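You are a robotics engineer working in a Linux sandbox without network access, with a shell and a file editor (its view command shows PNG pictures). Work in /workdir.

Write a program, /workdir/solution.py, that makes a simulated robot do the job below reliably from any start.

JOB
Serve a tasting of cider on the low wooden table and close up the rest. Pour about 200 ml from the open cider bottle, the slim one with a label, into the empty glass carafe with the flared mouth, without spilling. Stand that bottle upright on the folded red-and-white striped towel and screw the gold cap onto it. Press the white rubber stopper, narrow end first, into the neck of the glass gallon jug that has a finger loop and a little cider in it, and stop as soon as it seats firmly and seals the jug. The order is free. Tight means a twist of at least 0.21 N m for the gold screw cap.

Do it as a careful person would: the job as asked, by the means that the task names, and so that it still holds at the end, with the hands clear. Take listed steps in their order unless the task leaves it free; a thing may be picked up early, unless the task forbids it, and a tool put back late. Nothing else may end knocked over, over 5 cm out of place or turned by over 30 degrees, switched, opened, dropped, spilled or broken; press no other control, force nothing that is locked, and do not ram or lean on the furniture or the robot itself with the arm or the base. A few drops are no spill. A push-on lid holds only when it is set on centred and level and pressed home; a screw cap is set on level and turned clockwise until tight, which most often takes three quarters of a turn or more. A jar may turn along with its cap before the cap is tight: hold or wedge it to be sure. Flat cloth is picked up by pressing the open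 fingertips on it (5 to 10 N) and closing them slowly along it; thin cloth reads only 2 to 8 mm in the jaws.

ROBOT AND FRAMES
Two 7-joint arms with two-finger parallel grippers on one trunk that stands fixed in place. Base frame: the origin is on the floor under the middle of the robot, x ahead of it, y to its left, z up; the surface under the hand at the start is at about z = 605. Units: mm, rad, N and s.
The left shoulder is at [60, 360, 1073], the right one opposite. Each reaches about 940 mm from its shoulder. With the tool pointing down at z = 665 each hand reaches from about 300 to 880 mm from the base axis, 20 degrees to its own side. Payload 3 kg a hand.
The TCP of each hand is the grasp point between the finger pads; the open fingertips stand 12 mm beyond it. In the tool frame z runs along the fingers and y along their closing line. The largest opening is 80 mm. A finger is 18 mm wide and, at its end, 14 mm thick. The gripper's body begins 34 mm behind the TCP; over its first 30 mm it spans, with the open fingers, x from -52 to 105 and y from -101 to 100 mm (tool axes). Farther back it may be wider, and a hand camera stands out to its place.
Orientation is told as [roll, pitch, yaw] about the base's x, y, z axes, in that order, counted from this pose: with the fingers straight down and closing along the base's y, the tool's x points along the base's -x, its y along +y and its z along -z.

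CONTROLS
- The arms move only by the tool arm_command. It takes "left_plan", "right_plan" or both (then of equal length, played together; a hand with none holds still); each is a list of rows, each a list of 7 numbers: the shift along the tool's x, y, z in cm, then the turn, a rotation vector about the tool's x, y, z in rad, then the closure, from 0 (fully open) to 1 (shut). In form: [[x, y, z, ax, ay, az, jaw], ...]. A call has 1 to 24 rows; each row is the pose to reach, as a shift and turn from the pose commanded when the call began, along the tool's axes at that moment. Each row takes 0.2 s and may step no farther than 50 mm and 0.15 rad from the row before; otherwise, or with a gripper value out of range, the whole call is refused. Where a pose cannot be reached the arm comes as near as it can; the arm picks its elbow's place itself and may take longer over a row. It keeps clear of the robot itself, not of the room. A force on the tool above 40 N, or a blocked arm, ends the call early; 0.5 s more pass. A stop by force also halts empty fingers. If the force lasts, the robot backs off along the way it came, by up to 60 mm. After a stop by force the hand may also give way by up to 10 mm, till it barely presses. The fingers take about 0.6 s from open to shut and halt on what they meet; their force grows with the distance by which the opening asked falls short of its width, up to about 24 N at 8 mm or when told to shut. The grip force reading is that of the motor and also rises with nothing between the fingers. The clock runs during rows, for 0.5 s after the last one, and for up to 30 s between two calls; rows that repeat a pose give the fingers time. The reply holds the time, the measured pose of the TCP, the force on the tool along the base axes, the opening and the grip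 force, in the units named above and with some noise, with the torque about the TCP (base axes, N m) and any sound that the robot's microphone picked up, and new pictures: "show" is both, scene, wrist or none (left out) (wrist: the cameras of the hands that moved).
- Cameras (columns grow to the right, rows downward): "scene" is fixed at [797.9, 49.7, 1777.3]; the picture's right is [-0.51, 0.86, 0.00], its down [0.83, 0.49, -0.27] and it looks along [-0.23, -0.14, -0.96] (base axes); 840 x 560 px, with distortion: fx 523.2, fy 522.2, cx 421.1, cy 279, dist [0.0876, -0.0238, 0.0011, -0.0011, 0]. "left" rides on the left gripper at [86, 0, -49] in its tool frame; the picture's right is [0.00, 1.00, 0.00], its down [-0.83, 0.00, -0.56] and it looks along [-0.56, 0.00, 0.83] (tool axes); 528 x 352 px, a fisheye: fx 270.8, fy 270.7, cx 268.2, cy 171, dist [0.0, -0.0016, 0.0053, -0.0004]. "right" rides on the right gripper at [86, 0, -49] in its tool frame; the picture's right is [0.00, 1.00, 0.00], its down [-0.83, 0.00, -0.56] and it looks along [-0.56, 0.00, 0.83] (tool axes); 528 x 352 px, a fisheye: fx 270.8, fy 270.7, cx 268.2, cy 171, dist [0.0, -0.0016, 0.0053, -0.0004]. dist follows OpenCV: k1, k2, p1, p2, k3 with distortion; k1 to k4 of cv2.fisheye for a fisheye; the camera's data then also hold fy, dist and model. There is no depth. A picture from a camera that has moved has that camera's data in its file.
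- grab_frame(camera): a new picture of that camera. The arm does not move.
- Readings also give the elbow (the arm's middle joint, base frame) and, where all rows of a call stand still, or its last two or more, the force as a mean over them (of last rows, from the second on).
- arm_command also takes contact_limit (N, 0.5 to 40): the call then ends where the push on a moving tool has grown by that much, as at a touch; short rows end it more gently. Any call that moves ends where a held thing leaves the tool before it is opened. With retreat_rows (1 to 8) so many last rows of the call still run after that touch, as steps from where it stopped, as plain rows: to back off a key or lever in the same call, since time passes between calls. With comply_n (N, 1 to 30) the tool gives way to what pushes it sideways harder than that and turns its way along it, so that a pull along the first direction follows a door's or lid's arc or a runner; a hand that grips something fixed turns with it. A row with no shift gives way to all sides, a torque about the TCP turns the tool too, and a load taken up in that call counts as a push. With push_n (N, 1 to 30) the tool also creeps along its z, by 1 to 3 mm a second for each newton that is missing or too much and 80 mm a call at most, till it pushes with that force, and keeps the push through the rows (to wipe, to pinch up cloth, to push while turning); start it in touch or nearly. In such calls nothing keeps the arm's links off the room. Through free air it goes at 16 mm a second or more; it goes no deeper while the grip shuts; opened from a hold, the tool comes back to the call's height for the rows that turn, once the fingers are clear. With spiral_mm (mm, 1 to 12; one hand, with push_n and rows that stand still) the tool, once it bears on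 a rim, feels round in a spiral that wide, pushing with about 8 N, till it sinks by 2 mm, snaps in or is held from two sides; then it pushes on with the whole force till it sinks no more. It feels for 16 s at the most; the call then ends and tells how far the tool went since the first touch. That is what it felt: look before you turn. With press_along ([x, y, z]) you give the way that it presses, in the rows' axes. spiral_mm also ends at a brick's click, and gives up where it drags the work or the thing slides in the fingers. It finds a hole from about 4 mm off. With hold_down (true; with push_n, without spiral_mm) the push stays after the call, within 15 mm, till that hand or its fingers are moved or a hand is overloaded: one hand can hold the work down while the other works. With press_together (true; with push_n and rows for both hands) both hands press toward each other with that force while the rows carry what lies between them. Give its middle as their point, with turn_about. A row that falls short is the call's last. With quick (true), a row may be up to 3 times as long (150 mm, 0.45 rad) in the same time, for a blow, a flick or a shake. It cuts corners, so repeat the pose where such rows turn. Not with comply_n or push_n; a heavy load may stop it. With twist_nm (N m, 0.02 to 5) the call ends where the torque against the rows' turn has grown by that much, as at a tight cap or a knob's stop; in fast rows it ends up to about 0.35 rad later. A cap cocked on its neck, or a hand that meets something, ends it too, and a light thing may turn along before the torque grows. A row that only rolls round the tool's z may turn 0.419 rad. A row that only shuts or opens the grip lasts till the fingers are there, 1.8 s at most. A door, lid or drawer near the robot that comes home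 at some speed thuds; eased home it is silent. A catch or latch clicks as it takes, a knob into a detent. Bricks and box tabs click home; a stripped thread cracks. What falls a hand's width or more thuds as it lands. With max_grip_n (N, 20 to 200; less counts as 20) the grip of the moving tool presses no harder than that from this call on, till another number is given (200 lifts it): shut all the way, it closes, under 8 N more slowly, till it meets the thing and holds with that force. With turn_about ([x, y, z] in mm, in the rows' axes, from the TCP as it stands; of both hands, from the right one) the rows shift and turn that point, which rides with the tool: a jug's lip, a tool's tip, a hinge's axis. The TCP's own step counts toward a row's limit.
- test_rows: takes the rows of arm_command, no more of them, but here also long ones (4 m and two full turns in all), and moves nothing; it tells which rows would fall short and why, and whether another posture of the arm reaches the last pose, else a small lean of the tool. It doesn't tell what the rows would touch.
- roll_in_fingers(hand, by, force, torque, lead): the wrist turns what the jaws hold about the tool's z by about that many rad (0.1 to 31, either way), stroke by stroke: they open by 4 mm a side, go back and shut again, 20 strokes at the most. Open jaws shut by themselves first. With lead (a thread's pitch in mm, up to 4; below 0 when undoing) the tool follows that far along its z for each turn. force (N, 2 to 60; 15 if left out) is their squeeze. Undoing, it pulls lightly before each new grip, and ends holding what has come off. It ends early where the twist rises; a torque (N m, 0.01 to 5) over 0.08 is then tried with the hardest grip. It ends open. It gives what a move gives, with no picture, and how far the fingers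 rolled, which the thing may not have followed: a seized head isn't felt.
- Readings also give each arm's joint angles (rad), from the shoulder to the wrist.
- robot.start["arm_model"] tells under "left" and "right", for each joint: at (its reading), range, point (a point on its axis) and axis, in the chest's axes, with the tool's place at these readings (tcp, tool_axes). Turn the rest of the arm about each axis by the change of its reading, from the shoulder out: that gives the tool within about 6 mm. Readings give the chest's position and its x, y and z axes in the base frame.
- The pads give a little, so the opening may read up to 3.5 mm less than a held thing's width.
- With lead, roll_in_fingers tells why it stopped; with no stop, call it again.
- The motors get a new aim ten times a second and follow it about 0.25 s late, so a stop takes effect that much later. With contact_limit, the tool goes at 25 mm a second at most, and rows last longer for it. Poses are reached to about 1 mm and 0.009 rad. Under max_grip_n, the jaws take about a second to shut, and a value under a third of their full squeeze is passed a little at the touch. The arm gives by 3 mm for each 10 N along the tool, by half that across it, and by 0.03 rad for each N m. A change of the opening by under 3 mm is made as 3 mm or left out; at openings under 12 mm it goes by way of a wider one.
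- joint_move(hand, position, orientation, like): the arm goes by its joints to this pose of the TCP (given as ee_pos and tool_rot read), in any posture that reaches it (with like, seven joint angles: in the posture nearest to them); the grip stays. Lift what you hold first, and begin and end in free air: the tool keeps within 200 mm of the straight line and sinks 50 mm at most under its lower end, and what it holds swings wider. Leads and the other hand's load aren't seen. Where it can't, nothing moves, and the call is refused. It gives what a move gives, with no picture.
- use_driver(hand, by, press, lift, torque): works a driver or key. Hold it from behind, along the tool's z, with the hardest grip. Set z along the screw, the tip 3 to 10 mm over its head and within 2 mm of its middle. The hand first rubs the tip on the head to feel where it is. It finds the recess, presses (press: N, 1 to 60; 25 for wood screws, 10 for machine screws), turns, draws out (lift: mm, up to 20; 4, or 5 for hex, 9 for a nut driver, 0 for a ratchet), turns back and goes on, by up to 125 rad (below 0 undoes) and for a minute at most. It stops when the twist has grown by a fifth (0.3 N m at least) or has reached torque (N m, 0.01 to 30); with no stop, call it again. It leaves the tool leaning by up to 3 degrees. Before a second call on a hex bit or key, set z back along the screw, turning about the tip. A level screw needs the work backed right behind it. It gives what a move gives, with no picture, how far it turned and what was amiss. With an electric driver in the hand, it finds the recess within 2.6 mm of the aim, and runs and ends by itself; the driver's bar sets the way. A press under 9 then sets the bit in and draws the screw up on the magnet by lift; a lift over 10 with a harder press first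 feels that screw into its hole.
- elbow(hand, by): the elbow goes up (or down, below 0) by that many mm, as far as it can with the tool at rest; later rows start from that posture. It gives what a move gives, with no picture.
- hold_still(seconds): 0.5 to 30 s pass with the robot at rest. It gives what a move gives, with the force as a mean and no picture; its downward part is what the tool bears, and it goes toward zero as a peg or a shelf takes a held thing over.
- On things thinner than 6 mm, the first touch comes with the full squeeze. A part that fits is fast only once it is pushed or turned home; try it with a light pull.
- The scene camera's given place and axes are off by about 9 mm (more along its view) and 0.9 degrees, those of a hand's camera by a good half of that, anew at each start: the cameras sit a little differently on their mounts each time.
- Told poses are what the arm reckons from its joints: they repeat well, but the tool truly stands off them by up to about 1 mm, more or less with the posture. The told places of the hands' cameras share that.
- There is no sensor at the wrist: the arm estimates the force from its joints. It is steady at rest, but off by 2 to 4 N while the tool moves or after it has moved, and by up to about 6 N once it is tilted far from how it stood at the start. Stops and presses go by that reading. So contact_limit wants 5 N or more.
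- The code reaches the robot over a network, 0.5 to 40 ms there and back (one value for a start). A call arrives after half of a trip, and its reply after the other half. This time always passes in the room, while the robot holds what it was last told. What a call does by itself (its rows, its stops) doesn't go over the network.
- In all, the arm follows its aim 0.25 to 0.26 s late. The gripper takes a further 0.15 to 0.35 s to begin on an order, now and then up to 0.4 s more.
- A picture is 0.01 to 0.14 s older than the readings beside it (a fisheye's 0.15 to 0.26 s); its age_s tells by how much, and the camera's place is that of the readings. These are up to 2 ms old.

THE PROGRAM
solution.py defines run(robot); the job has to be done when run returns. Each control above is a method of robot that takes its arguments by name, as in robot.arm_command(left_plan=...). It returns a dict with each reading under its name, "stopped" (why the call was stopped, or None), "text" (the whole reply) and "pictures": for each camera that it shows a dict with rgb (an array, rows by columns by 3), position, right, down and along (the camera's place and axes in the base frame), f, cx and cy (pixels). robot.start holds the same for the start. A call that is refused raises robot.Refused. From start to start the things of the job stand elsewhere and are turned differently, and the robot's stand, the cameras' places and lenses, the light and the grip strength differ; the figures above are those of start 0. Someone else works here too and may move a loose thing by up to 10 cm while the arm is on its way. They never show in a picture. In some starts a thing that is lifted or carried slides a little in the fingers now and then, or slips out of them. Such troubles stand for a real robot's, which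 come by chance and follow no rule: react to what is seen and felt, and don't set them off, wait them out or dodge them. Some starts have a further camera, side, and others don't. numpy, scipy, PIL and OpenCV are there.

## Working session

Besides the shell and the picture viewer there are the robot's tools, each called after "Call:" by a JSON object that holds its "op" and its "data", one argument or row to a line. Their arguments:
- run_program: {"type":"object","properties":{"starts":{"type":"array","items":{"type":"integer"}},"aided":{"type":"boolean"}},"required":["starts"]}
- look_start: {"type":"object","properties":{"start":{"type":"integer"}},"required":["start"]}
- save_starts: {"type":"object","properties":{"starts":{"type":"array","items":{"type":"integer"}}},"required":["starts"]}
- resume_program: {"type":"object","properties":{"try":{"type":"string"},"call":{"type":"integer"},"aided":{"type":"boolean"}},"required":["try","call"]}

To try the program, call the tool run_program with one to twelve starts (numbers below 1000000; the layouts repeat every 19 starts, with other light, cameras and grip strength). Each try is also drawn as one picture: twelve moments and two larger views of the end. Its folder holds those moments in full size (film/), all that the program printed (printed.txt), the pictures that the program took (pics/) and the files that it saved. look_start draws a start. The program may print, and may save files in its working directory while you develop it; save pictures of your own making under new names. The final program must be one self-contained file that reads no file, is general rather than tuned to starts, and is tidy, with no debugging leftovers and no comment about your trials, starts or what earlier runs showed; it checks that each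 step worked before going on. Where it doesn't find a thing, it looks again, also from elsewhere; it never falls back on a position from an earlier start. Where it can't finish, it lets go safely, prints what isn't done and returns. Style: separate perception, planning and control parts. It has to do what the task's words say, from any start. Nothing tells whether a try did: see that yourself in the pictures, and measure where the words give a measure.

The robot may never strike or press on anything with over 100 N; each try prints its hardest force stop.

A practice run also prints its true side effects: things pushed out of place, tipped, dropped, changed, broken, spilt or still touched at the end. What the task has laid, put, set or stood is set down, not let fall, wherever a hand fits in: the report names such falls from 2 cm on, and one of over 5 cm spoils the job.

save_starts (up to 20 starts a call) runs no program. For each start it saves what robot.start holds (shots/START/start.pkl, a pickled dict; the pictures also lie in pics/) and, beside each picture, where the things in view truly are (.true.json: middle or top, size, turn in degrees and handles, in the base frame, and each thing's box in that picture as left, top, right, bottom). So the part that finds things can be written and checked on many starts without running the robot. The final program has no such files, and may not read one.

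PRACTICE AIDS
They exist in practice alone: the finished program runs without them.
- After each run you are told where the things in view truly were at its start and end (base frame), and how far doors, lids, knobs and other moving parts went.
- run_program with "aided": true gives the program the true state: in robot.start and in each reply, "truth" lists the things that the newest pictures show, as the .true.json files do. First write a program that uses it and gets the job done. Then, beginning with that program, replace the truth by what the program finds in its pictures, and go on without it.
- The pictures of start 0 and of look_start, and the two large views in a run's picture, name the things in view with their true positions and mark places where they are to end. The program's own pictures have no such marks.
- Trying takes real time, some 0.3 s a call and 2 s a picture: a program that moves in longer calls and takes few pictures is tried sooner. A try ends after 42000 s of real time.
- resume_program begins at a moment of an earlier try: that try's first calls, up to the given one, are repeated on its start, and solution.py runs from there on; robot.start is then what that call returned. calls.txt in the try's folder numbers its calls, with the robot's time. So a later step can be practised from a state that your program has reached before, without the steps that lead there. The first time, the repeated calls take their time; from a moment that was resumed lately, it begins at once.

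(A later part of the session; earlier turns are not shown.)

```bash
cd /workdir && ./mk.sh && wc -l solution.py && awk 'length>120' solution.py | wc -l && ls && ls runs | tail -20 && cat mk.sh
```

```text
built
2064 solution.py
0
__pycache__
dev
mk.sh
pics
runs
shots
solution.py
src
start0
030_start213
030_start214
030_start215
030_start216
030_start217
030_start218
030_start219
030_start300
031_start211
031_start215
031_start220
031_start221
031_start222
031_start223
031_start226
031_start227
031_start228
031_start229
031_start234
031_start253
#!/bin/bash
# ./mk.sh            final;  ./mk.sh hook dry   with dev parts appended
cd /workdir
cat src/[a-z]_*.py > solution.py
for p in "$@"; do cat dev/$p.py >> solution.py; done
python3 -m py_compile solution.py && echo built
```

```bash
cd /workdir && sed -n 1,700p solution.py
```

```text
"""Pour a tasting of cider, cap the bottle, stand it on the towel and stopper the jug.

Units are mm, rad, N, s and ml. Places are in the base frame unless a name says otherwise.
"""
import warnings
from dataclasses import dataclass
from functools import cached_property
from itertools import islice

import cv2
import numpy as np
from scipy.ndimage import map_coordinates
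from scipy.optimize import minimize
from scipy.spatial.distance import cdist
from scipy.spatial.transform import Rotation

HANDS = ("left", "right")
SIDE = {"left": 1.0, "right": -1.0}
OTHER = {"left": "right", "right": "left"}
TABLE_Z = 605.0
UP = np.array([0.0, 0.0, 1.0])
TOOL_DOWN = np.diag([-1.0, 1.0, -1.0])


class Trouble(Exception):
    """A step could not be done."""


class NoWay(Trouble):
    """No safe motion leads on from how things stand or are held."""


class Hopeless(Trouble):
    """Starting the step afresh would not mend it."""


# ----------------------------------------------------------------------------------------------
# Geometry
# ----------------------------------------------------------------------------------------------

def unit(v):
    v = np.asarray(v, float)
    return v / np.linalg.norm(v, axis=-1, keepdims=True)


def turn(vector):
    return Rotation.from_rotvec(vector).as_matrix()


def turn_vector(matrix):
    return Rotation.from_matrix(matrix).as_rotvec()


def squared_up(matrix):
    return Rotation.from_matrix(matrix).as_matrix()


def about_z(angle):
    return turn(np.multiply.outer(angle, UP))


def heading(angle):
    return np.stack([np.cos(angle), np.sin(angle), np.zeros_like(angle)], -1)


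def at_height(xy, z):
    xy = np.asarray(xy, float)[..., :2]
    return np.concatenate([xy, np.broadcast_to(z, xy.shape[:-1])[..., None]], -1)


def grid_around(centre, reach, step):
    ticks = np.arange(-reach, reach + step / 2, step)
    return np.stack(np.meshgrid(ticks, ticks, indexing="ij"), -1).reshape(-1, 2) + centre


def combinations(*axes):
    return [a.ravel() for a in np.meshgrid(*axes, indexing="ij")]


CAMERA_PLACE = np.array([85.8, 0.0, -47.6])
CAMERA_AXES = squared_up(np.array([[0, 1, 0], [-0.8262, 0, -0.5634], [-0.5634, 0, 0.8262]]).T)


def from_above(yaw, lean=0.0):
    """Tool axes with the fingers down, the hand leaning toward yaw about their closing line."""
    return about_z(yaw) @ TOOL_DOWN @ turn(np.multiply.outer(lean, [0.0, 1.0, 0.0]))


def from_the_side(yaw):
    """Tool axes with the fingers level, pointing along yaw, and the camera underneath."""
    return about_z(yaw) @ np.array([[0.0, 0.0, 1.0], [0.0, 1.0, 0.0], [-1.0, 0.0, 0.0]])


def yaw_of(axes):
    """The yaw of a tool that points down or lies level."""
    return np.arctan2(-axes[0, 1], axes[1, 1])


def looking(eye, target, picture_down):
    """Tool pose that puts the hand camera at eye, looking at target."""
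    along = unit(np.subtract(target, eye))
    right = unit(np.cross(picture_down, along))
    axes = np.stack([right, np.cross(along, right), along], -1) @ CAMERA_AXES.T
    return eye - axes @ CAMERA_PLACE, axes


# ----------------------------------------------------------------------------------------------
# The things of the job
# ----------------------------------------------------------------------------------------------

class Shape:
    """A round thing: its (height, radius) profile and the (height, radius, samples) rings that show."""

    def __init__(self, profile, rings, spacing=10.0, opaque=False):
        self.heights, self.radii = np.array(profile, float).T
        self.height, self.radius = self.heights[-1], self.radii.max()
        self.rings, self.opaque = rings, opaque
        self.levels = np.arange(self.heights[0] + spacing / 2, self.height, spacing)

    def radius_at(self, height):
        return np.interp(height, self.heights, self.radii)

    def outline(self, eye):
        """Edge points, their outward directions and weights, for eyes given in the thing's own frame."""
        bearing, distance = np.arctan2(eye[:, 1:2], eye[:, :1]), np.hypot(eye[:, :1], eye[:, 1:2]) + 1e-6
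        radius = self.radius_at(self.levels)
        slope = (self.radius_at(self.levels + 2) - self.radius_at(self.levels - 2)) / 4
        facing = np.clip((radius - slope * (self.levels - eye[:, 2:])) / distance, -1, 1)
        parts = []
        for side in (1, -1):
            out = heading(bearing + side * np.arccos(facing))
            parts.append((out * radius[:, None] + np.outer(self.levels, UP), out - np.outer(slope, UP),
                          np.sqrt(1 - facing ** 2)))
        for height, ring, count in self.rings:
            around = (np.arange(count) + 0.5) * 2 * np.pi / count
            points = heading(bearing + around) * ring + height * UP
            face_on = (eye[:, 2:] - height) * (height - self.height / 2) > 0
            shown = face_on | (np.cos(around) * distance > ring) | (not self.opaque)
            parts.append((points, np.cross(heading(bearing + around + np.pi / 2), points - eye[:, None]), shown))
        points, outward, weights = (np.concatenate(column, 1) for column in zip(*parts))
        return points, unit(outward), weights


SHAPES = {
    "bottle": Shape([(3, 37), (170, 36), (182, 34), (200, 28.5), (220, 21), (240, 15), (250, 13.5), (280, 13.5)],
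                    [(278, 13.5, 12), (5, 37, 16)]),
    "carafe": Shape([(3, 48), (115, 48), (140, 41), (160, 34), (180, 28.5), (197, 27), (210, 28), (250, 36)],
                    [(248, 34, 32), (3, 48, 16)]),
    "jug": Shape([(3, 75), (100, 77), (178, 77), (190, 75), (200, 69), (220, 55), (240, 37), (255, 22), (262, 19),
                  (305, 21)], [(303, 21, 12), (28, 77, 24)]),
    "carboy": Shape([(20, 120), (300, 115), (320, 110), (340, 97), (372, 28), (430, 28)],
                    [(22, 120, 24), (107, 117, 24), (182, 115, 24), (261, 114, 24)], 20.0),
    "stopper": Shape([(0, 15.2), (32.5, 19.4)], [(32.5, 18.9, 32), (0, 15.0, 32)], 4.0, opaque=True),
    "cap": Shape([(0, 15.6), (15.5, 15.6)], [(15.5, 15.2, 32), (0, 15.6, 32)], 4.0, opaque=True),
}
MOUTHS = {
    "bottle": Shape([(215, 22.5), (240, 14.5), (250, 12.5), (280, 12.5)], [(280, 12.3, 24)], 5.0),
    "jug": Shape([(285, 20.5), (305, 22)], [(305, 20.5, 32)], 5.0),
}
# Upright cylinders, as (radius, height), that enclose each thing.
ENVELOPES = {
    "bottle": [(37, 200), (29, 235), (17, 285)],
    "carafe": [(49, 160), (38, 250)],
    "jug": [(82, 290), (40, 326)],
    "carboy": [(128, 375), (45, 445)],
    "stopper": [(20, 34)],
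    "cap": [(16, 16)],
    "towel": [(112, 18)],
    "unseen": [(190, 326)],
}
GLASSWARE, CLOSURES = ("bottle", "carafe", "jug", "carboy"), ("stopper", "cap")
TOWEL_SIDE, TOWEL_HEIGHT, PRESSED_TOWEL_HEIGHT = 160.0, 17.0, 13.0
CARAFE_BORE, CARAFE_FLOOR, BOTTLE_FLOOR = 45.3, 6.0, 12.5
GRASP_HEIGHT = 130.0      # of the fingers above the bottle's foot


@dataclass
class Stance:
    """Where a round thing is, in the base frame or a tool's: its foot and the way that its axis points."""
    foot: np.ndarray
    axis: np.ndarray

    def point(self, height):
        return self.foot + np.multiply.outer(height, self.axis)

    def balls(self, shape):
        heights = np.linspace(min(25.0, shape.height / 2), shape.height - 8, 1 + int(shape.height // 30))
        return np.c_[self.point(heights), shape.radius_at(heights) + 3]


def standing(xy, z=TABLE_Z):
    return Stance(at_height(xy, z), UP)


def floor_under(places, things):
    """The height of what a thing at each of the places stands on: the table or the towel."""
    off_towel = np.linalg.norm(np.asarray(places)[..., :2] - things.get("towel", np.inf), axis=-1)
    return TABLE_Z + PRESSED_TOWEL_HEIGHT * (off_towel < 0.4 * TOWEL_SIDE)


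@dataclass
class Grip:
    """How a thing is meant to sit in the tool's frame, and the opening that the fingers then read."""
    foot: tuple
    frame: np.ndarray
    width: float

    def stance(self, slide=0.0):
        """The stance after the thing has slid down along its axis."""
        return Stance(self.foot - np.multiply.outer(slide, self.frame[:, 2]), self.frame[:, 2])


GRIPS = {
    "bottle": Grip((GRASP_HEIGHT, 0.0, 4.5), from_the_side(0.0).T, 73.0),
    "stopper": Grip((0.0, 0.0, 28.0), TOOL_DOWN, 38.0),
    "cap": Grip((0.0, 0.0, 14.5), TOOL_DOWN, 31.5),
}

# ----------------------------------------------------------------------------------------------
# Perception
# ----------------------------------------------------------------------------------------------

NO_BALLS = np.zeros((0, 4))
FIELD_OF_VIEW = 1.04      # rad off the axis; the corners beyond it are dark
TABLE_AREA = (290.0, 1090.0, -500.0, 400.0)
TABLE_MIDDLE = (420.0, 860.0, -260.0, 220.0)
WOOD, GOLD, WHITE, RED = range(4)
PLAIN_SCORES = {"carboy": 0.4, "jug": 0.55, "carafe": 0.5, "bottle": 0.42, "towel": 0.8, "stopper": 0.85, "cap": 0.85,
                "mouth": 0.25}
FOUND, GONE = 0.6, 0.3
FARTHEST_MOVE = 120.0
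SEEMING_MOVES = {"stopper": 55.0, "cap": 35.0}      # by which a small thing's top looks out of place from a low angle
SEEMING_SLIDE = 1.3       # the bevels of a held closure make it look lower by this much

# Straight edges of the open finger at +y, from end to end in the tool's frame, bright side to the right.
FINGER_EDGES = np.array([
    [9.24, -47.68, 10.50, 9.41, -47.71, -3.70], [9.04, -46.53, -4.57, -8.99, -46.21, -4.81],
    [7.22, -37.89, 11.71, 7.26, -47.59, 11.85], [9.27, -52.81, -3.72, 9.54, -52.55, 9.90],
    [11.65, -62.61, -21.19, 9.86, -53.62, -4.73], [-8.31, -46.07, -3.93, -8.63, -53.65, -18.25],
    [10.78, -63.32, -30.68, 10.92, -63.20, -21.07]]).reshape(-1, 2, 3)


def area_grid(area, step):
    return np.stack(np.meshgrid(np.arange(*area[:2], step), np.arange(*area[2:], step), indexing="ij"), -1)


def blurred(image, sigma):
    return cv2.GaussianBlur(image, (0, 0), sigma)


def sample(image, pixels):
    """The image's values at any array of (column, row) places; zero outside."""
    flat = pixels.reshape(-1, 2).astype(np.float32)
    padded = np.concatenate([flat, np.zeros((-len(flat) % 1024, 2), np.float32)]).reshape(-1, 1024, 2)
    values = cv2.remap(image, padded, None, cv2.INTER_LINEAR)
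    return values.reshape(-1, *image.shape[2:])[:len(flat)].reshape(pixels.shape[:-1] + image.shape[2:])


def ramp(values, low, high):
    return np.clip((values - low) / (high - low), 0, 1)


def steps_in(profile):
    """For each sample, how much higher the profile is after it than before it."""
    return np.correlate(np.pad(profile, 6, "edge"), np.r_[-np.ones(6), 0, np.ones(6)] / 6, "valid")


def finger_balls(opening):
    """Balls in the tool's frame that cover the hand as its own camera sees it."""
    finger = [(0, 5, 6, 12), (0, 5, -5, 12), (0, 14, -14, 14), (0, 20, -27, 15)]
    return np.array([(x, side * (opening / 2 + y), z, radius) for x, y, z, radius in finger for side in (1, -1)]
                    + [(0, y, -64, 36) for y in (-100, -70, -35, 0, 35, 70, 100)], float)


def placed(balls, place, axes):
    return np.c_[place + balls[:, :3] @ axes.T, balls[:, 3]]


class View:
    """A picture of a hand camera. Balls that stand for the arms hide what lies behind them."""

    def __init__(self, picture, mount=np.zeros(6), wood=np.zeros(2), balls=NO_BALLS):
        self.picture, self.wood, self.balls = picture, wood, balls
        self.rgb = picture["rgb"].astype(np.float32)
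        self.focal, self.centre = np.array([picture["f"], picture["fy"]]), np.array([picture["cx"], picture["cy"]])
        self.told_axes = squared_up(np.c_[picture["right"], picture["down"], picture["along"]])
        self.mounted(mount)

    def mounted(self, mount):
        """Correct the told pose by a shift and a turn along the camera's own axes."""
        self.mount = mount
        self.eye, self.axes = self.picture["position"] + self.told_axes @ mount[:3], self.told_axes @ turn(mount[3:])
        return self

    def in_tool_frame(self):
        right, down, along = CAMERA_AXES.T
        picture = dict(self.picture, position=CAMERA_PLACE, right=right, down=down, along=along)
        return View(picture, self.mount, self.wood)

    def stretch(self, angle):
        return np.polyval([*self.picture["dist"][3::-1], 1.0], angle ** 2)

    def project(self, points):
        local = (points - self.eye) @ self.axes
        across = np.hypot(local[..., 0], local[..., 1]) + 1e-9
        angle = np.arctan2(across, local[..., 2])
        scale = angle * self.stretch(np.minimum(angle, 1.3)) / across
        return local[..., :2] * scale[..., None] * self.focal + self.centre

    def depth_behind(self, balls):
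        """How far the camera sees, for every fourth pixel."""
        rows, columns = np.mgrid[:self.rgb.shape[0]:4, :self.rgb.shape[1]:4]
        flat = (np.stack([columns, rows], -1) - self.centre) / self.focal
        bent = np.linalg.norm(flat, axis=-1, keepdims=True) + 1e-9
        angle = bent / self.stretch(bent)
        rays = np.concatenate([flat / bent * np.sin(angle), np.cos(angle)], -1) @ self.axes.T
        offsets = balls[:, :3] - self.eye
        along = rays @ offsets.T
        inside = balls[:, 3] ** 2 - (offsets ** 2).sum(1) + along ** 2
        front = along - np.sqrt(np.maximum(inside, 0))
        depth = np.where((inside > 0) & (front > 0), front, 5000.0).min(-1, initial=5000.0)
        depth[angle[..., 0] > FIELD_OF_VIEW] = 0
        return depth.astype(np.float32)

    @cached_property
    def depth(self):
        return self.depth_behind(self.balls)

    def shows(self, points, pixels, depth=None):
        """1 for the points that are in plain sight, else 0."""
        nearness = 1 / np.maximum(self.depth if depth is None else depth, 1) - 1
        return (sample(nearness, pixels / 4) + 1) * np.linalg.norm(points - self.eye, axis=-1) < 1

    @cached_property
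    def edges(self):
        """Edge direction as a doubled angle, with a length near 1 on any clear edge."""
        smooth = blurred(np.sqrt(self.rgb), 0.7)
        across, down = cv2.Sobel(smooth, -1, 1, 0), cv2.Sobel(smooth, -1, 0, 1)
        parts = [across ** 2 - down ** 2, 2 * across * down, across ** 2 + down ** 2]
        tensor = blurred(np.dstack([part.sum(2) for part in parts]), 0.7)
        return tensor[..., :2] / (tensor[..., 2:] + 6 * np.median(tensor[..., 2]) + 1e-6)

    @cached_property
    def tint(self):
        """Log ratios of red to green and of green to blue, less those of the table's wood."""
        light = np.log(blurred(self.rgb, 0.8) + 4)
        return (light[..., :2] - light[..., 1:] - self.wood).astype(np.float32)

    @cached_property
    def colours(self):
        """How much each pixel looks like wood, gold, white and red."""
        red, yellow = self.tint[..., 0], self.tint[..., 1]
        return np.dstack([ramp(np.hypot(red, 0.6 * yellow), 0.17, 0.1),
                          ramp(yellow, 0.2, 0.45),
                          ramp(-red - yellow, 0.17, 0.3) * ramp(self.rgb.mean(2), 30, 60),
                          ramp(red - yellow, 0.14, 0.45) * ramp(red, -0.2, -0.05)]).astype(np.float32)
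< truncated lines 357-413 >
...0)).sum() / ((grain ** 2 * (bare.sum(0) - bare)).sum() + 1e-6)

    guess = min(grid_around(0, 16, 4.0), key=discord)
    options = dict(initial_simplex=guess + np.array([[0, 0], [2, 0], [0, 2]]), xatol=0.1, fatol=1)
    return tilted(minimize(discord, guess, method="Nelder-Mead", options=options).x)


def calibrate(views):
    """A camera's mount and its tint of wood, from views of the table with the fingers open."""
    middle = at_height(area_grid(TABLE_MIDDLE, 10.0), TABLE_Z)
    wood = np.median(np.concatenate([sample(view.tint, view.project(middle))[view.shows(middle, view.project(middle))]
                                     for view in views]), 0)
    views = [View(view.picture, wood=wood, balls=view.balls) for view in views]
    return mount_from_grain(views, mount_from_fingers(views)), wood


def outline_match(views, shape, feet, frames=None, blur=0.0):
    """For each foot, how well the shape's outline lies on edges, and in how many views' worth it shows."""
    match, shown, whole = 0.0, 0.0, 0.0
    for view in views:
        if frames is None:
            points, outward, weights = shape.outline(view.eye - feet)
        else:
            points, outward, weights = shape.outline(((view.eye - feet)[:, None] @ frames)[:, 0])
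            points, outward = points @ frames.swapaxes(-1, -2), outward @ frames.swapaxes(-1, -2)
        points = points + feet[:, None]
        pixels = view.project(points)
        across, down = np.moveaxis(view.project(points + 0.2 * outward) - pixels, -1, 0)
        edges = sample(blurred(view.edges, blur) if blur else view.edges, pixels)
        agreement = edges[..., 0] * (across ** 2 - down ** 2) + edges[..., 1] * 2 * across * down
        agreement = agreement / (across ** 2 + down ** 2 + 1e-12)
        visible = weights * view.shows(points, pixels)
        match, shown, whole = match + (agreement * visible).sum(1), shown + visible.sum(1), whole + weights.sum(1)
    return match / (shown + 0.15 * whole), len(views) * shown / whole


@dataclass
class Sighting:
    """The best place found for a thing, how well it fits there and in how many views' worth it shows."""
    xy: np.ndarray
    score: float
    shown: float


def refined(views, shape, xy, reach, z=TABLE_Z):
    """The upright shape's best place within reach of xy."""
    for span, step in ((reach, max(reach / 7, 0.75)), (1.5, 0.25)):
        places = grid_around(xy, span, step)
        scores, shown = outline_match(views, shape, at_height(places, z))
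        best = scores.argmax()
        xy = places[best]
    return Sighting(xy, scores[best], shown[best])


def apart_from(places, things, margin):
    """Which of the places lie clear of the footprints of the things."""
    clear = np.ones(len(places), bool)
    for name, xy in things.items():
        radius = TOWEL_SIDE / 2 if name == "towel" else SHAPES[name].radius
        clear &= np.linalg.norm(places - xy, axis=1) > radius + margin
    return clear


def glass_balls(things):
    return np.vstack([NO_BALLS] + [standing(things[name]).balls(SHAPES[name]) for name in GLASSWARE if name in things])


def area_around(xy, reach):
    return xy[0] - reach, xy[0] + reach, xy[1] - reach, xy[1] + reach


def find_glass(views, name, area, things):
    shape = SHAPES[name]
    places = area_grid(area, 7.0).reshape(-1, 2)
    feet = at_height(places, floor_under(places, things))
    scores = np.concatenate([outline_match(views, shape, part, blur=1.5)[0]
                             for part in np.array_split(feet, 1 + len(feet) // 2000)])
    taken = {other: xy for other, xy in things.items() if other in GLASSWARE}
    best = feet[np.argmax(scores - ~apart_from(places, taken, shape.radius - 15))]
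    return refined(views, shape, best[:2], 5.0, best[2])


class ColourMap:
    """The views' colours laid onto a level plane over an area and a border around it."""

    def __init__(self, views, area, step, border, z, things):
        cells = at_height(area_grid(np.add(area, np.array([-1, 1, -1, 1]) * border * step), step), z)
        self.colours, self.shown = 0.0, 0.0
        for view in views:
            pixels = view.project(cells)
            through_glass = ~view.shows(cells, pixels, view.depth_behind(glass_balls(things)))
            weight = (view.shows(cells, pixels) * np.where(through_glass, 0.15, 1.0)).astype(np.float32)
            self.colours = self.colours + sample(view.colours, pixels) * weight[..., None]
            self.shown = self.shown + weight
        self.inner = (slice(border, -border),) * 2
        self.places = cells[self.inner].reshape(-1, 3)[:, :2]
        self.offsets = grid_around(0, border * step, step).reshape(2 * border + 1, -1, 2)

    def mean(self, image, patch):
        """The image's mean under the patch, for each place of the area."""
        return cv2.filter2D(image, -1, (patch / patch.sum()).astype(np.float32))[self.inner].ravel()

    def share(self, colour, patch):
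        return self.mean(self.colours[..., colour], patch) / (self.mean(self.shown, patch) + 0.15)

    def best(self, scores, patch):
        index = scores.argmax()
        return Sighting(self.places[index], scores[index], self.mean(self.shown, patch)[index])


def find_small(views, name, area, things):
    """The cap or the stopper, however it lies: a spot of its colour with wood around it."""
    plane = ColourMap(views, area, 2.5, 20, TABLE_Z + SHAPES[name].height / 2, things)
    radius = np.linalg.norm(plane.offsets, axis=-1)
    spot, ring, colour = radius < 17, (radius > 34) & (radius < 48), GOLD if name == "cap" else WHITE
    scores = (plane.share(colour, spot) - 1.5 * plane.share(colour, ring)) * ramp(plane.share(WOOD, ring), 0.1, 0.4)
    return plane.best(scores * apart_from(plane.places, things, 10), spot)


def find_towel(views, area, things):
    """A square of cloth with red stripes in it and wood around it."""
    plane = ColourMap(views, area, 4.0, 36, TABLE_Z + TOWEL_HEIGHT / 2, things)
    red, white, wood = (plane.colours[..., colour] / (plane.shown + 0.15) for colour in (RED, WHITE, WOOD))
    cloth, sightings = 2.5 * red + 0.3 * white - wood, []
    for angle in np.radians(np.arange(0, 90, 10)):
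        out = np.abs(plane.offsets @ about_z(angle)[:2, :2]).max(-1) - TOWEL_SIDE / 2
        inside, around = ramp(out, 2, -2), ramp(out, 2, 6) * (out < 26)
        contrast = plane.mean(cloth, inside) - 0.6 * plane.mean(cloth, around)
        sightings.append(plane.best(contrast * ramp(plane.mean(red, inside), 0.01, 0.08), inside))
    return max(sightings, key=lambda sighting: sighting.score)


def find_worktop(views, things):
    """The outline of the largest stretch of bare wood."""
    plane = ColourMap(views, TABLE_AREA, 10.0, 2, TABLE_Z, things)
    patch = np.ones((3, 3))
    bare = (plane.share(WOOD, patch) > 0.7) & (plane.mean(plane.shown, patch) > 2.5)
    patches = cv2.connectedComponents(bare.reshape(area_grid(TABLE_AREA, 10.0).shape[:2]).astype(np.uint8))[1].ravel()
    largest = 1 + np.argmax(np.bincount(patches, minlength=2)[1:])
    return cv2.convexHull(np.vstack([plane.places[patches == largest], *things.values()]).astype(np.float32))


def find(views, name, area, things):
    """Search an area for one thing, given the known places. A plain sighting scores about 1."""
    others = {other: xy for other, xy in things.items() if other != name}
    if name == "towel":
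        sighting = find_towel(views, area, others)
    else:
        sighting = (find_glass if name in GLASSWARE else find_small)(views, name, area, others)
    return Sighting(sighting.xy, sighting.score / PLAIN_SCORES[name], sighting.shown)


def seems_moved(views, name, things):
    """Whether the views show the thing plainly somewhere else than in its known place."""
    here = find(views, name, area_around(things[name], 3.5), things)
    if here.shown < 0.6 or here.score > 0.8:
        return False
    best = find(views, name, area_around(things[name], FARTHEST_MOVE), things)
    moved = np.linalg.norm(best.xy - things[name]) > SEEMING_MOVES.get(name, 10.0)
    return moved and best.score > max(FOUND, here.score + 0.3)


@dataclass
class Attitude:
    """How a closure rests on the table: its middle, its axis's tilt from upright, and where its top points."""
    middle: np.ndarray
    tilt: float
    bearing: float
    score: float


def best_attitude(view, shape, middle, tilt, bearings):
    """The place near the middle and the bearing at which a closure with that tilt fits best."""
    for reach, step, blur in ((14.0, 2.0, 1.5), (2.5, 0.5, 0.0)):
        middles = at_height(grid_around(middle[:2], reach, step), middle[2])
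        frames = about_z(bearings) @ turn([0.0, tilt, 0.0])
        scores = np.array([outline_match([view], shape, middles - shape.height / 2 * frame[:, 2], frame, blur)[0]
                           for frame in frames])
        way, place = np.unravel_index(scores.argmax(), scores.shape)
        middle, bearing = middles[place], bearings[way]
        bearings = bearing + np.linspace(-0.2, 0.2, 7)
    return Attitude(middle, tilt, bearing, scores.max())


def shows_hollow(view, middle, outward):
    """Whether the cap's end that faces the camera is the open one: a flat top is evenly lit, a hollow is not."""
    disc = grid_around(0, 11, 1.0)
    disc = disc[np.linalg.norm(disc, axis=1) < 11.5]
    frame = Rotation.align_vectors(outward, UP)[0].as_matrix()
    points = middle + at_height(disc, SHAPES["cap"].height / 2) @ frame.T
    light, slopes = np.log(sample(blurred(view.rgb[..., 0], 1.0), view.project(points)) + 8), at_height(disc, 1.0)
    return np.std(light - slopes @ np.linalg.lstsq(slopes, light, rcond=None)[0]) > 0.07


def closure_attitude(view, name, foot):
    """Whether the cap or stopper near a point stands upright, on its head, or lies on its side."""
    shape = SHAPES[name]
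    on_end, on_side = foot + shape.height / 2 * UP, foot + shape.radii.mean() * UP
    lying = np.arctan2(shape.height, np.ptp(shape.radii))
    fits = [best_attitude(view, shape, on_end, tilt, np.zeros(1)) for tilt in (0.0, np.pi)]
    fits.append(best_attitude(view, shape, on_side, lying, np.radians(np.arange(0, 360, 15.0))))
    best = max(fits, key=lambda fit: fit.score - 0.02 * (fit.tilt > 0))
    axis = heading(best.bearing) * np.sin(best.tilt) + UP * np.cos(best.tilt)
    top_shown = axis @ (view.eye - best.middle) > 0
    if name == "cap" and top_shown == shows_hollow(view, best.middle, axis if top_shown else -axis):
        return Attitude(best.middle, np.pi - best.tilt, best.bearing + np.pi, best.score)
    return best


def slide_of_closure(view, name):
    """How far the cap or stopper has slid down in the fingers of the hand that took the view."""
    slides, x, y = combinations(np.arange(-6, 18, 0.5), [-1.2, 0.0, 1.2], [-0.7, 0.0, 0.7])
    feet = GRIPS[name].stance(slides).foot + np.c_[x, y, 0 * x]
    scores = outline_match([view.in_tool_frame()], SHAPES[name], feet, GRIPS[name].frame, 0.8)[0]
    return slides[np.argmax(scores - 0.002 * np.abs(slides))] - SEEMING_SLIDE


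def slide_by_outline(view, stance):
    """Roughly how much lower than its supposed stance the upright bottle hangs."""
    slides, aside = combinations(np.arange(-10, 60, 1.5), np.arange(-6, 6.1, 1.5))
    feet = stance.point(-slides) + np.outer(aside, unit(np.cross(UP, view.eye - stance.foot)))
    scores, shown = outline_match([view], SHAPES["bottle"], feet)
    return slides[scores.argmax()] * (shown.mean() > 0.4)


def slide_by_cider(view, stance):
    """How far beyond its supposed foot the tilted bottle ends, going by where its cider does; 0 if that is hidden."""
    sight, heights, around = view.eye - stance.foot, np.arange(-50.0, 40.0), np.linspace(-0.7, 0.7, 15)[:, None]
    aside = unit(np.cross(stance.axis, sight))
    outermost = np.cross(aside, stance.axis) * np.sign(sight @ stance.axis)
    arc = SHAPES["bottle"].radius * (np.cos(around) * outermost + np.sin(around) * aside)
    arcs = stance.point(heights)[:, None] + arc
    pixels = view.project(arcs)
    rise = steps_in(np.median(ramp(sample(view.tint, pixels)[..., 1], -0.25, 0.0), 1))
    end = rise.argmax()
    if rise[end] < 0.45 or view.shows(arcs, pixels)[max(end - 6, 0):end + 6].mean() < 0.8:
        return 0.0
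    return BOTTLE_FLOOR - heights[end]


def crossed_bearings(views, shape, xy, z=TABLE_Z):
    """Where the lines of sight to an upright shape cross, which small faults of the shape do not shift."""
    sightings = [refined([view], shape, xy, 9.0, z) for view in views]
    points = np.array([sighting.xy for sighting in sightings])
    along = unit(points - [view.eye[:2] for view in views])
    weights = np.array([max(sighting.score, 0.01) ** 2 for sighting in sightings])[:, None, None]
    trust = weights * (np.eye(2) - 0.95 * along[:, :, None] * along[:, None, :])
    crossing = np.linalg.solve(trust.sum(0), (trust @ points[..., None]).sum(0))[:, 0]
    return Sighting(crossing, np.mean([sighting.score for sighting in sightings]) / PLAIN_SCORES["mouth"], len(views))


WALL_HEIGHTS = np.arange(-8, 60, 0.5)


def carafe_walls(view, carafe):
    """The log colours of the carafe's near wall and of its far wall, at each of WALL_HEIGHTS."""
    bearing, around = np.arctan2(*(view.eye[:2] - carafe)[::-1]), np.linspace(-0.8, 0.8, 17)
    angles = np.array([bearing + around, bearing + np.pi + 0.7 * around])
    walls = at_height(carafe, TABLE_Z) + CARAFE_BORE * heading(angles)[:, None] + np.outer(WALL_HEIGHTS, UP)[:, None]
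    return np.log(sample(view.rgb, view.project(walls)) + 6).mean(2)


def steepest_drop(profile, low, high):
    return WALL_HEIGHTS[np.argmin(np.where((WALL_HEIGHTS >= low) & (WALL_HEIGHTS <= high), steps_in(profile), np.inf))]


def cider_in_carafe(walls, empty_walls):
    """The volume in the carafe, from where its walls differ from how they looked when it was empty.

    Seen from a little above, the amber of the near wall deepens steadily from the floor up to the surface.
    """
    heights, (near, far) = WALL_HEIGHTS, walls - empty_walls
    exposure = np.median(near[:10], 0)
    amber, shade = (near - exposure) @ [1, 0, -1], -(far - exposure).mean(1)
    peak = np.argmax(amber - 0.008 * np.maximum(heights - CARAFE_FLOOR, 0))
    rising = (heights < heights[peak]) & (amber > 0.06) & (amber < 0.3)
    if amber[peak] < 0.3 or rising.sum() < 3:
        return 200 * float(np.clip(amber[heights < 25].max() - 0.03, 0, 0.3))
    floor = np.clip(np.polyfit(amber[rising], heights[rising], 1)[1], CARAFE_FLOOR - 5, CARAFE_FLOOR + 5)
    level = steepest_drop(amber, heights[peak], heights[peak] + 14)
    level = 0.6 * level + 0.4 * steepest_drop(shade, level - 6, level + 6)
    return np.pi * CARAFE_BORE ** 2 * (level - floor - 0.5) / 1000


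# ----------------------------------------------------------------------------------------------
# Planning
# ----------------------------------------------------------------------------------------------
```

```bash
cd /workdir && for d in runs/031_*; do echo == $d; grep -E "SQUARED|DEV aim|roll_in" $d/trace.txt | cut -c1-220 | head -8; done
```

```text
== runs/031_start211
[ 281.0 #203] SQUARED [([561.0, 132.0, 745.0], 0), ([561.0, 132.0, 883.0], 0)]
[ 307.7 #204] roll_in_fingers screw_tight<cap_bottle STOP the twist at the wrist rose to the torque asked for HEARD None [561.4 134.9 735.2] [561.7 131.5 886.4] {'fingers rolled': 4.8, 'strokes': 4}
== runs/031_start215
[ 265.2 #192] DEV aim off 1
[ 294.3 #211] SQUARED [([593.0, 120.0, 761.0], 1), ([596.0, 119.0, 899.0], 1)]
[ 321.2 #212] roll_in_fingers screw_tight<cap_bottle STOP the twist at the wrist rose to the torque asked for HEARD None [590.8 122.1 744.8] [594.2 119.1 898.4] {'fingers rolled': 4.346, 'strokes': 4}
== runs/031_start220
[ 270.0 #196] DEV aim off 1
[ 287.9 #206] SQUARED [([559.0, 88.0, 745.0], 0), ([559.0, 88.0, 883.0], 0)]
[ 316.2 #207] roll_in_fingers screw_tight<cap_bottle STOP the twist at the wrist rose to the torque asked for HEARD None [558.6  89.9 735.9] [559.6  88.2 887.4] {'fingers rolled': 4.259, 'strokes': 4}
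== runs/031_start221
[ 273.4 #193] DEV aim off 1
[ 285.0 #203] SQUARED [([559.0, 88.0, 745.0], 0), ([559.0, 88.0, 883.0], 0)]
[ 320.5 #204] roll_in_fingers screw_tight<cap_bottle STOP the twist at the wrist rose to the torque asked for HEARD None [557.7  90.  735.4] [558.5  87.4 889.4] {'fingers rolled': 4.52, 'strokes': 5}
== runs/031_start222
[ 274.0 #195] DEV aim off -1
[ 287.0 #205] SQUARED [([558.0, 222.0, 745.0], 0), ([558.0, 222.0, 883.0], 0)]
[ 314.3 #206] roll_in_fingers screw_tight<cap_bottle STOP the twist at the wrist rose to the torque asked for HEARD None [557.1 224.  734.8] [558.1 221.3 886.9] {'fingers rolled': 4.643, 'strokes': 4}
== runs/031_start223
[ 260.3 #185] DEV aim off -1
[ 273.4 #195] SQUARED [([515.0, 87.0, 745.0], 0), ([515.0, 87.0, 883.0], 0)]
[ 309.1 #196] roll_in_fingers screw_tight<cap_bottle STOP the twist at the wrist rose to the torque asked for HEARD None [514.7  89.5 735.3] [515.3  86.6 886.6] {'fingers rolled': 4.52, 'strokes': 5}
== runs/031_start226
[ 274.6 #194] DEV aim off 1
[ 288.8 #204] SQUARED [([558.0, 178.0, 745.0], 0), ([558.0, 178.0, 883.0], 0)]
[ 315.9 #205] roll_in_fingers screw_tight<cap_bottle STOP the twist at the wrist rose to the torque asked for HEARD None [556.5 180.4 735.2] [557.7 177.4 886.6] {'fingers rolled': 4.468, 'strokes': 4}
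== runs/031_start227
[ 270.7 #194] DEV aim off 1
[ 292.9 #204] SQUARED [([559.0, 132.0, 745.0], 0), ([559.0, 132.0, 883.0], 0)]
[ 321.7 #205] roll_in_fingers screw_tight<cap_bottle STOP the twist at the wrist rose to the torque asked for HEARD None [557.8 134.6 735. ] [559.3 133.  887.3] {'fingers rolled': 4.712, 'strokes': 4}
== runs/031_start228
[ 269.0 #188] DEV aim off -1
[ 279.0 #195] SQUARED [([559.0, 133.0, 745.0], 0), ([559.0, 133.0, 883.0], 0)]
[ 314.2 #196] roll_in_fingers screw_tight<cap_bottle STOP the twist at the wrist rose to the torque asked for HEARD None [557.6 134.2 735.9] [558.2 133.1 886.8] {'fingers rolled': 4.52, 'strokes': 5}
== runs/031_start229
[ 273.4 #195] DEV aim off -1
[ 284.6 #203] SQUARED [([559.0, 132.0, 745.0], 0), ([559.0, 132.0, 883.0], 0)]
[ 321.3 #204] roll_in_fingers screw_tight<cap_bottle STOP the twist at the wrist rose to the torque asked for HEARD None [557.  134.5 734.8] [558.9 131.9 886.8] {'fingers rolled': 4.346, 'strokes': 5}
== runs/031_start234
[ 282.8 #204] SQUARED [([591.0, 119.0, 760.0], 0), ([592.0, 118.0, 898.0], 0)]
[ 309.7 #205] roll_in_fingers screw_tight<cap_bottle STOP the twist at the wrist rose to the torque asked for HEARD None [590.1 121.4 748.1] [592.3 117.8 901.2] {'fingers rolled': 4.451, 'strokes': 4}
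== runs/031_start253
[ 297.8 #203] SQUARED [([593.0, 119.0, 761.0], 1), ([594.0, 118.0, 899.0], 1)]
[ 325.2 #204] roll_in_fingers screw_tight<cap_bottle STOP the twist at the wrist rose to the torque asked for HEARD None [591.9 121.3 745.4] [595.7 116.9 898.4] {'fingers rolled': 4.52, 'strokes': 4}
```

Call:
{"op": "run_program", "data": {
  "starts": [302,303]
}}

```text
start 302: the program ran to its end; ended at 359 s after 267 calls; force stops 0; side effects: none; picture: runs/032_start302/film.png
truly, at the start (base frame, mm): dry cider bottle middle [352.0, 158.0, 745.0], turned -62.0 degrees; carafe middle [512.0, 45.0, 730.0], turned -144.0 degrees; folded tea towel middle [712.0, 236.0, 613.0], turned 88.0 degrees; gallon jug with bung middle [558.0, -287.0, 757.0], turned -65.0 degrees
truly, at the end (base frame, mm): dry cider bottle middle [710.0, 235.0, 758.0], turned -22.0 degrees; carafe middle [512.0, 45.0, 730.0], turned -144.0 degrees; folded tea towel middle [712.0, 236.0, 612.0], turned 88.0 degrees; gallon jug with bung middle [558.0, -287.0, 757.0], turned -65.0 degrees; rubber bung middle [558.0, -287.0, 914.0], turned 51.0 degrees; gold screw cap middle [710.0, 235.0, 894.0], turned 101.0 degrees
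The carafe holds about 188 ml.

start 303: the program ran to its end; ended at 389 s after 289 calls; force stops 0; side effects: none; picture: runs/032_start303/film.png
truly, at the start (base frame, mm): dry cider bottle middle [560.0, 209.0, 745.0], turned -3.0 degrees; carafe middle [627.0, 10.0, 730.0], turned 13.0 degrees; folded tea towel middle [762.0, 210.0, 613.0], turned 133.0 degrees; gallon jug with bung middle [626.0, -306.0, 757.0], turned 130.0 degrees
truly, at the end (base frame, mm): dry cider bottle middle [760.0, 210.0, 758.0], turned 49.0 degrees; carafe middle [627.0, 10.0, 730.0], turned 13.0 degrees; folded tea towel middle [762.0, 210.0, 611.0], turned 133.0 degrees; gallon jug with bung middle [626.0, -306.0, 757.0], turned 130.0 degrees; rubber bung middle [626.0, -306.0, 914.0], turned 51.0 degrees; gold screw cap middle [760.0, 210.0, 893.0], turned 125.0 degrees
Starting afresh: the fingers missed the bottle.
The carafe holds about 193 ml.
```

```bash
cd /workdir && cp solution.py dev/solution_032.py && rm -rf dev/src_032 && cp -r src dev/src_032 && ls runs/032_start302 runs/032_start303 && ls runs/032_start302/pics | wc -l && ls runs/032_start303/pics | wc -l && cat runs/032_start303/printed.txt && head -5 runs/032_start303/calls.txt
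```

```text
runs/032_start302:
calls.txt
film
film.png
pics
printed.txt
solution.py

runs/032_start303:
calls.txt
film
film.png
pics
printed.txt
solution.py
160
178
Starting afresh: the fingers missed the bottle.
The carafe holds about 193 ml.
1 2.6 s arm_command
2 5.9 s arm_command
3 6.9 s hold_still
4 6.9 s grab_frame
5 9.0 s arm_command
```

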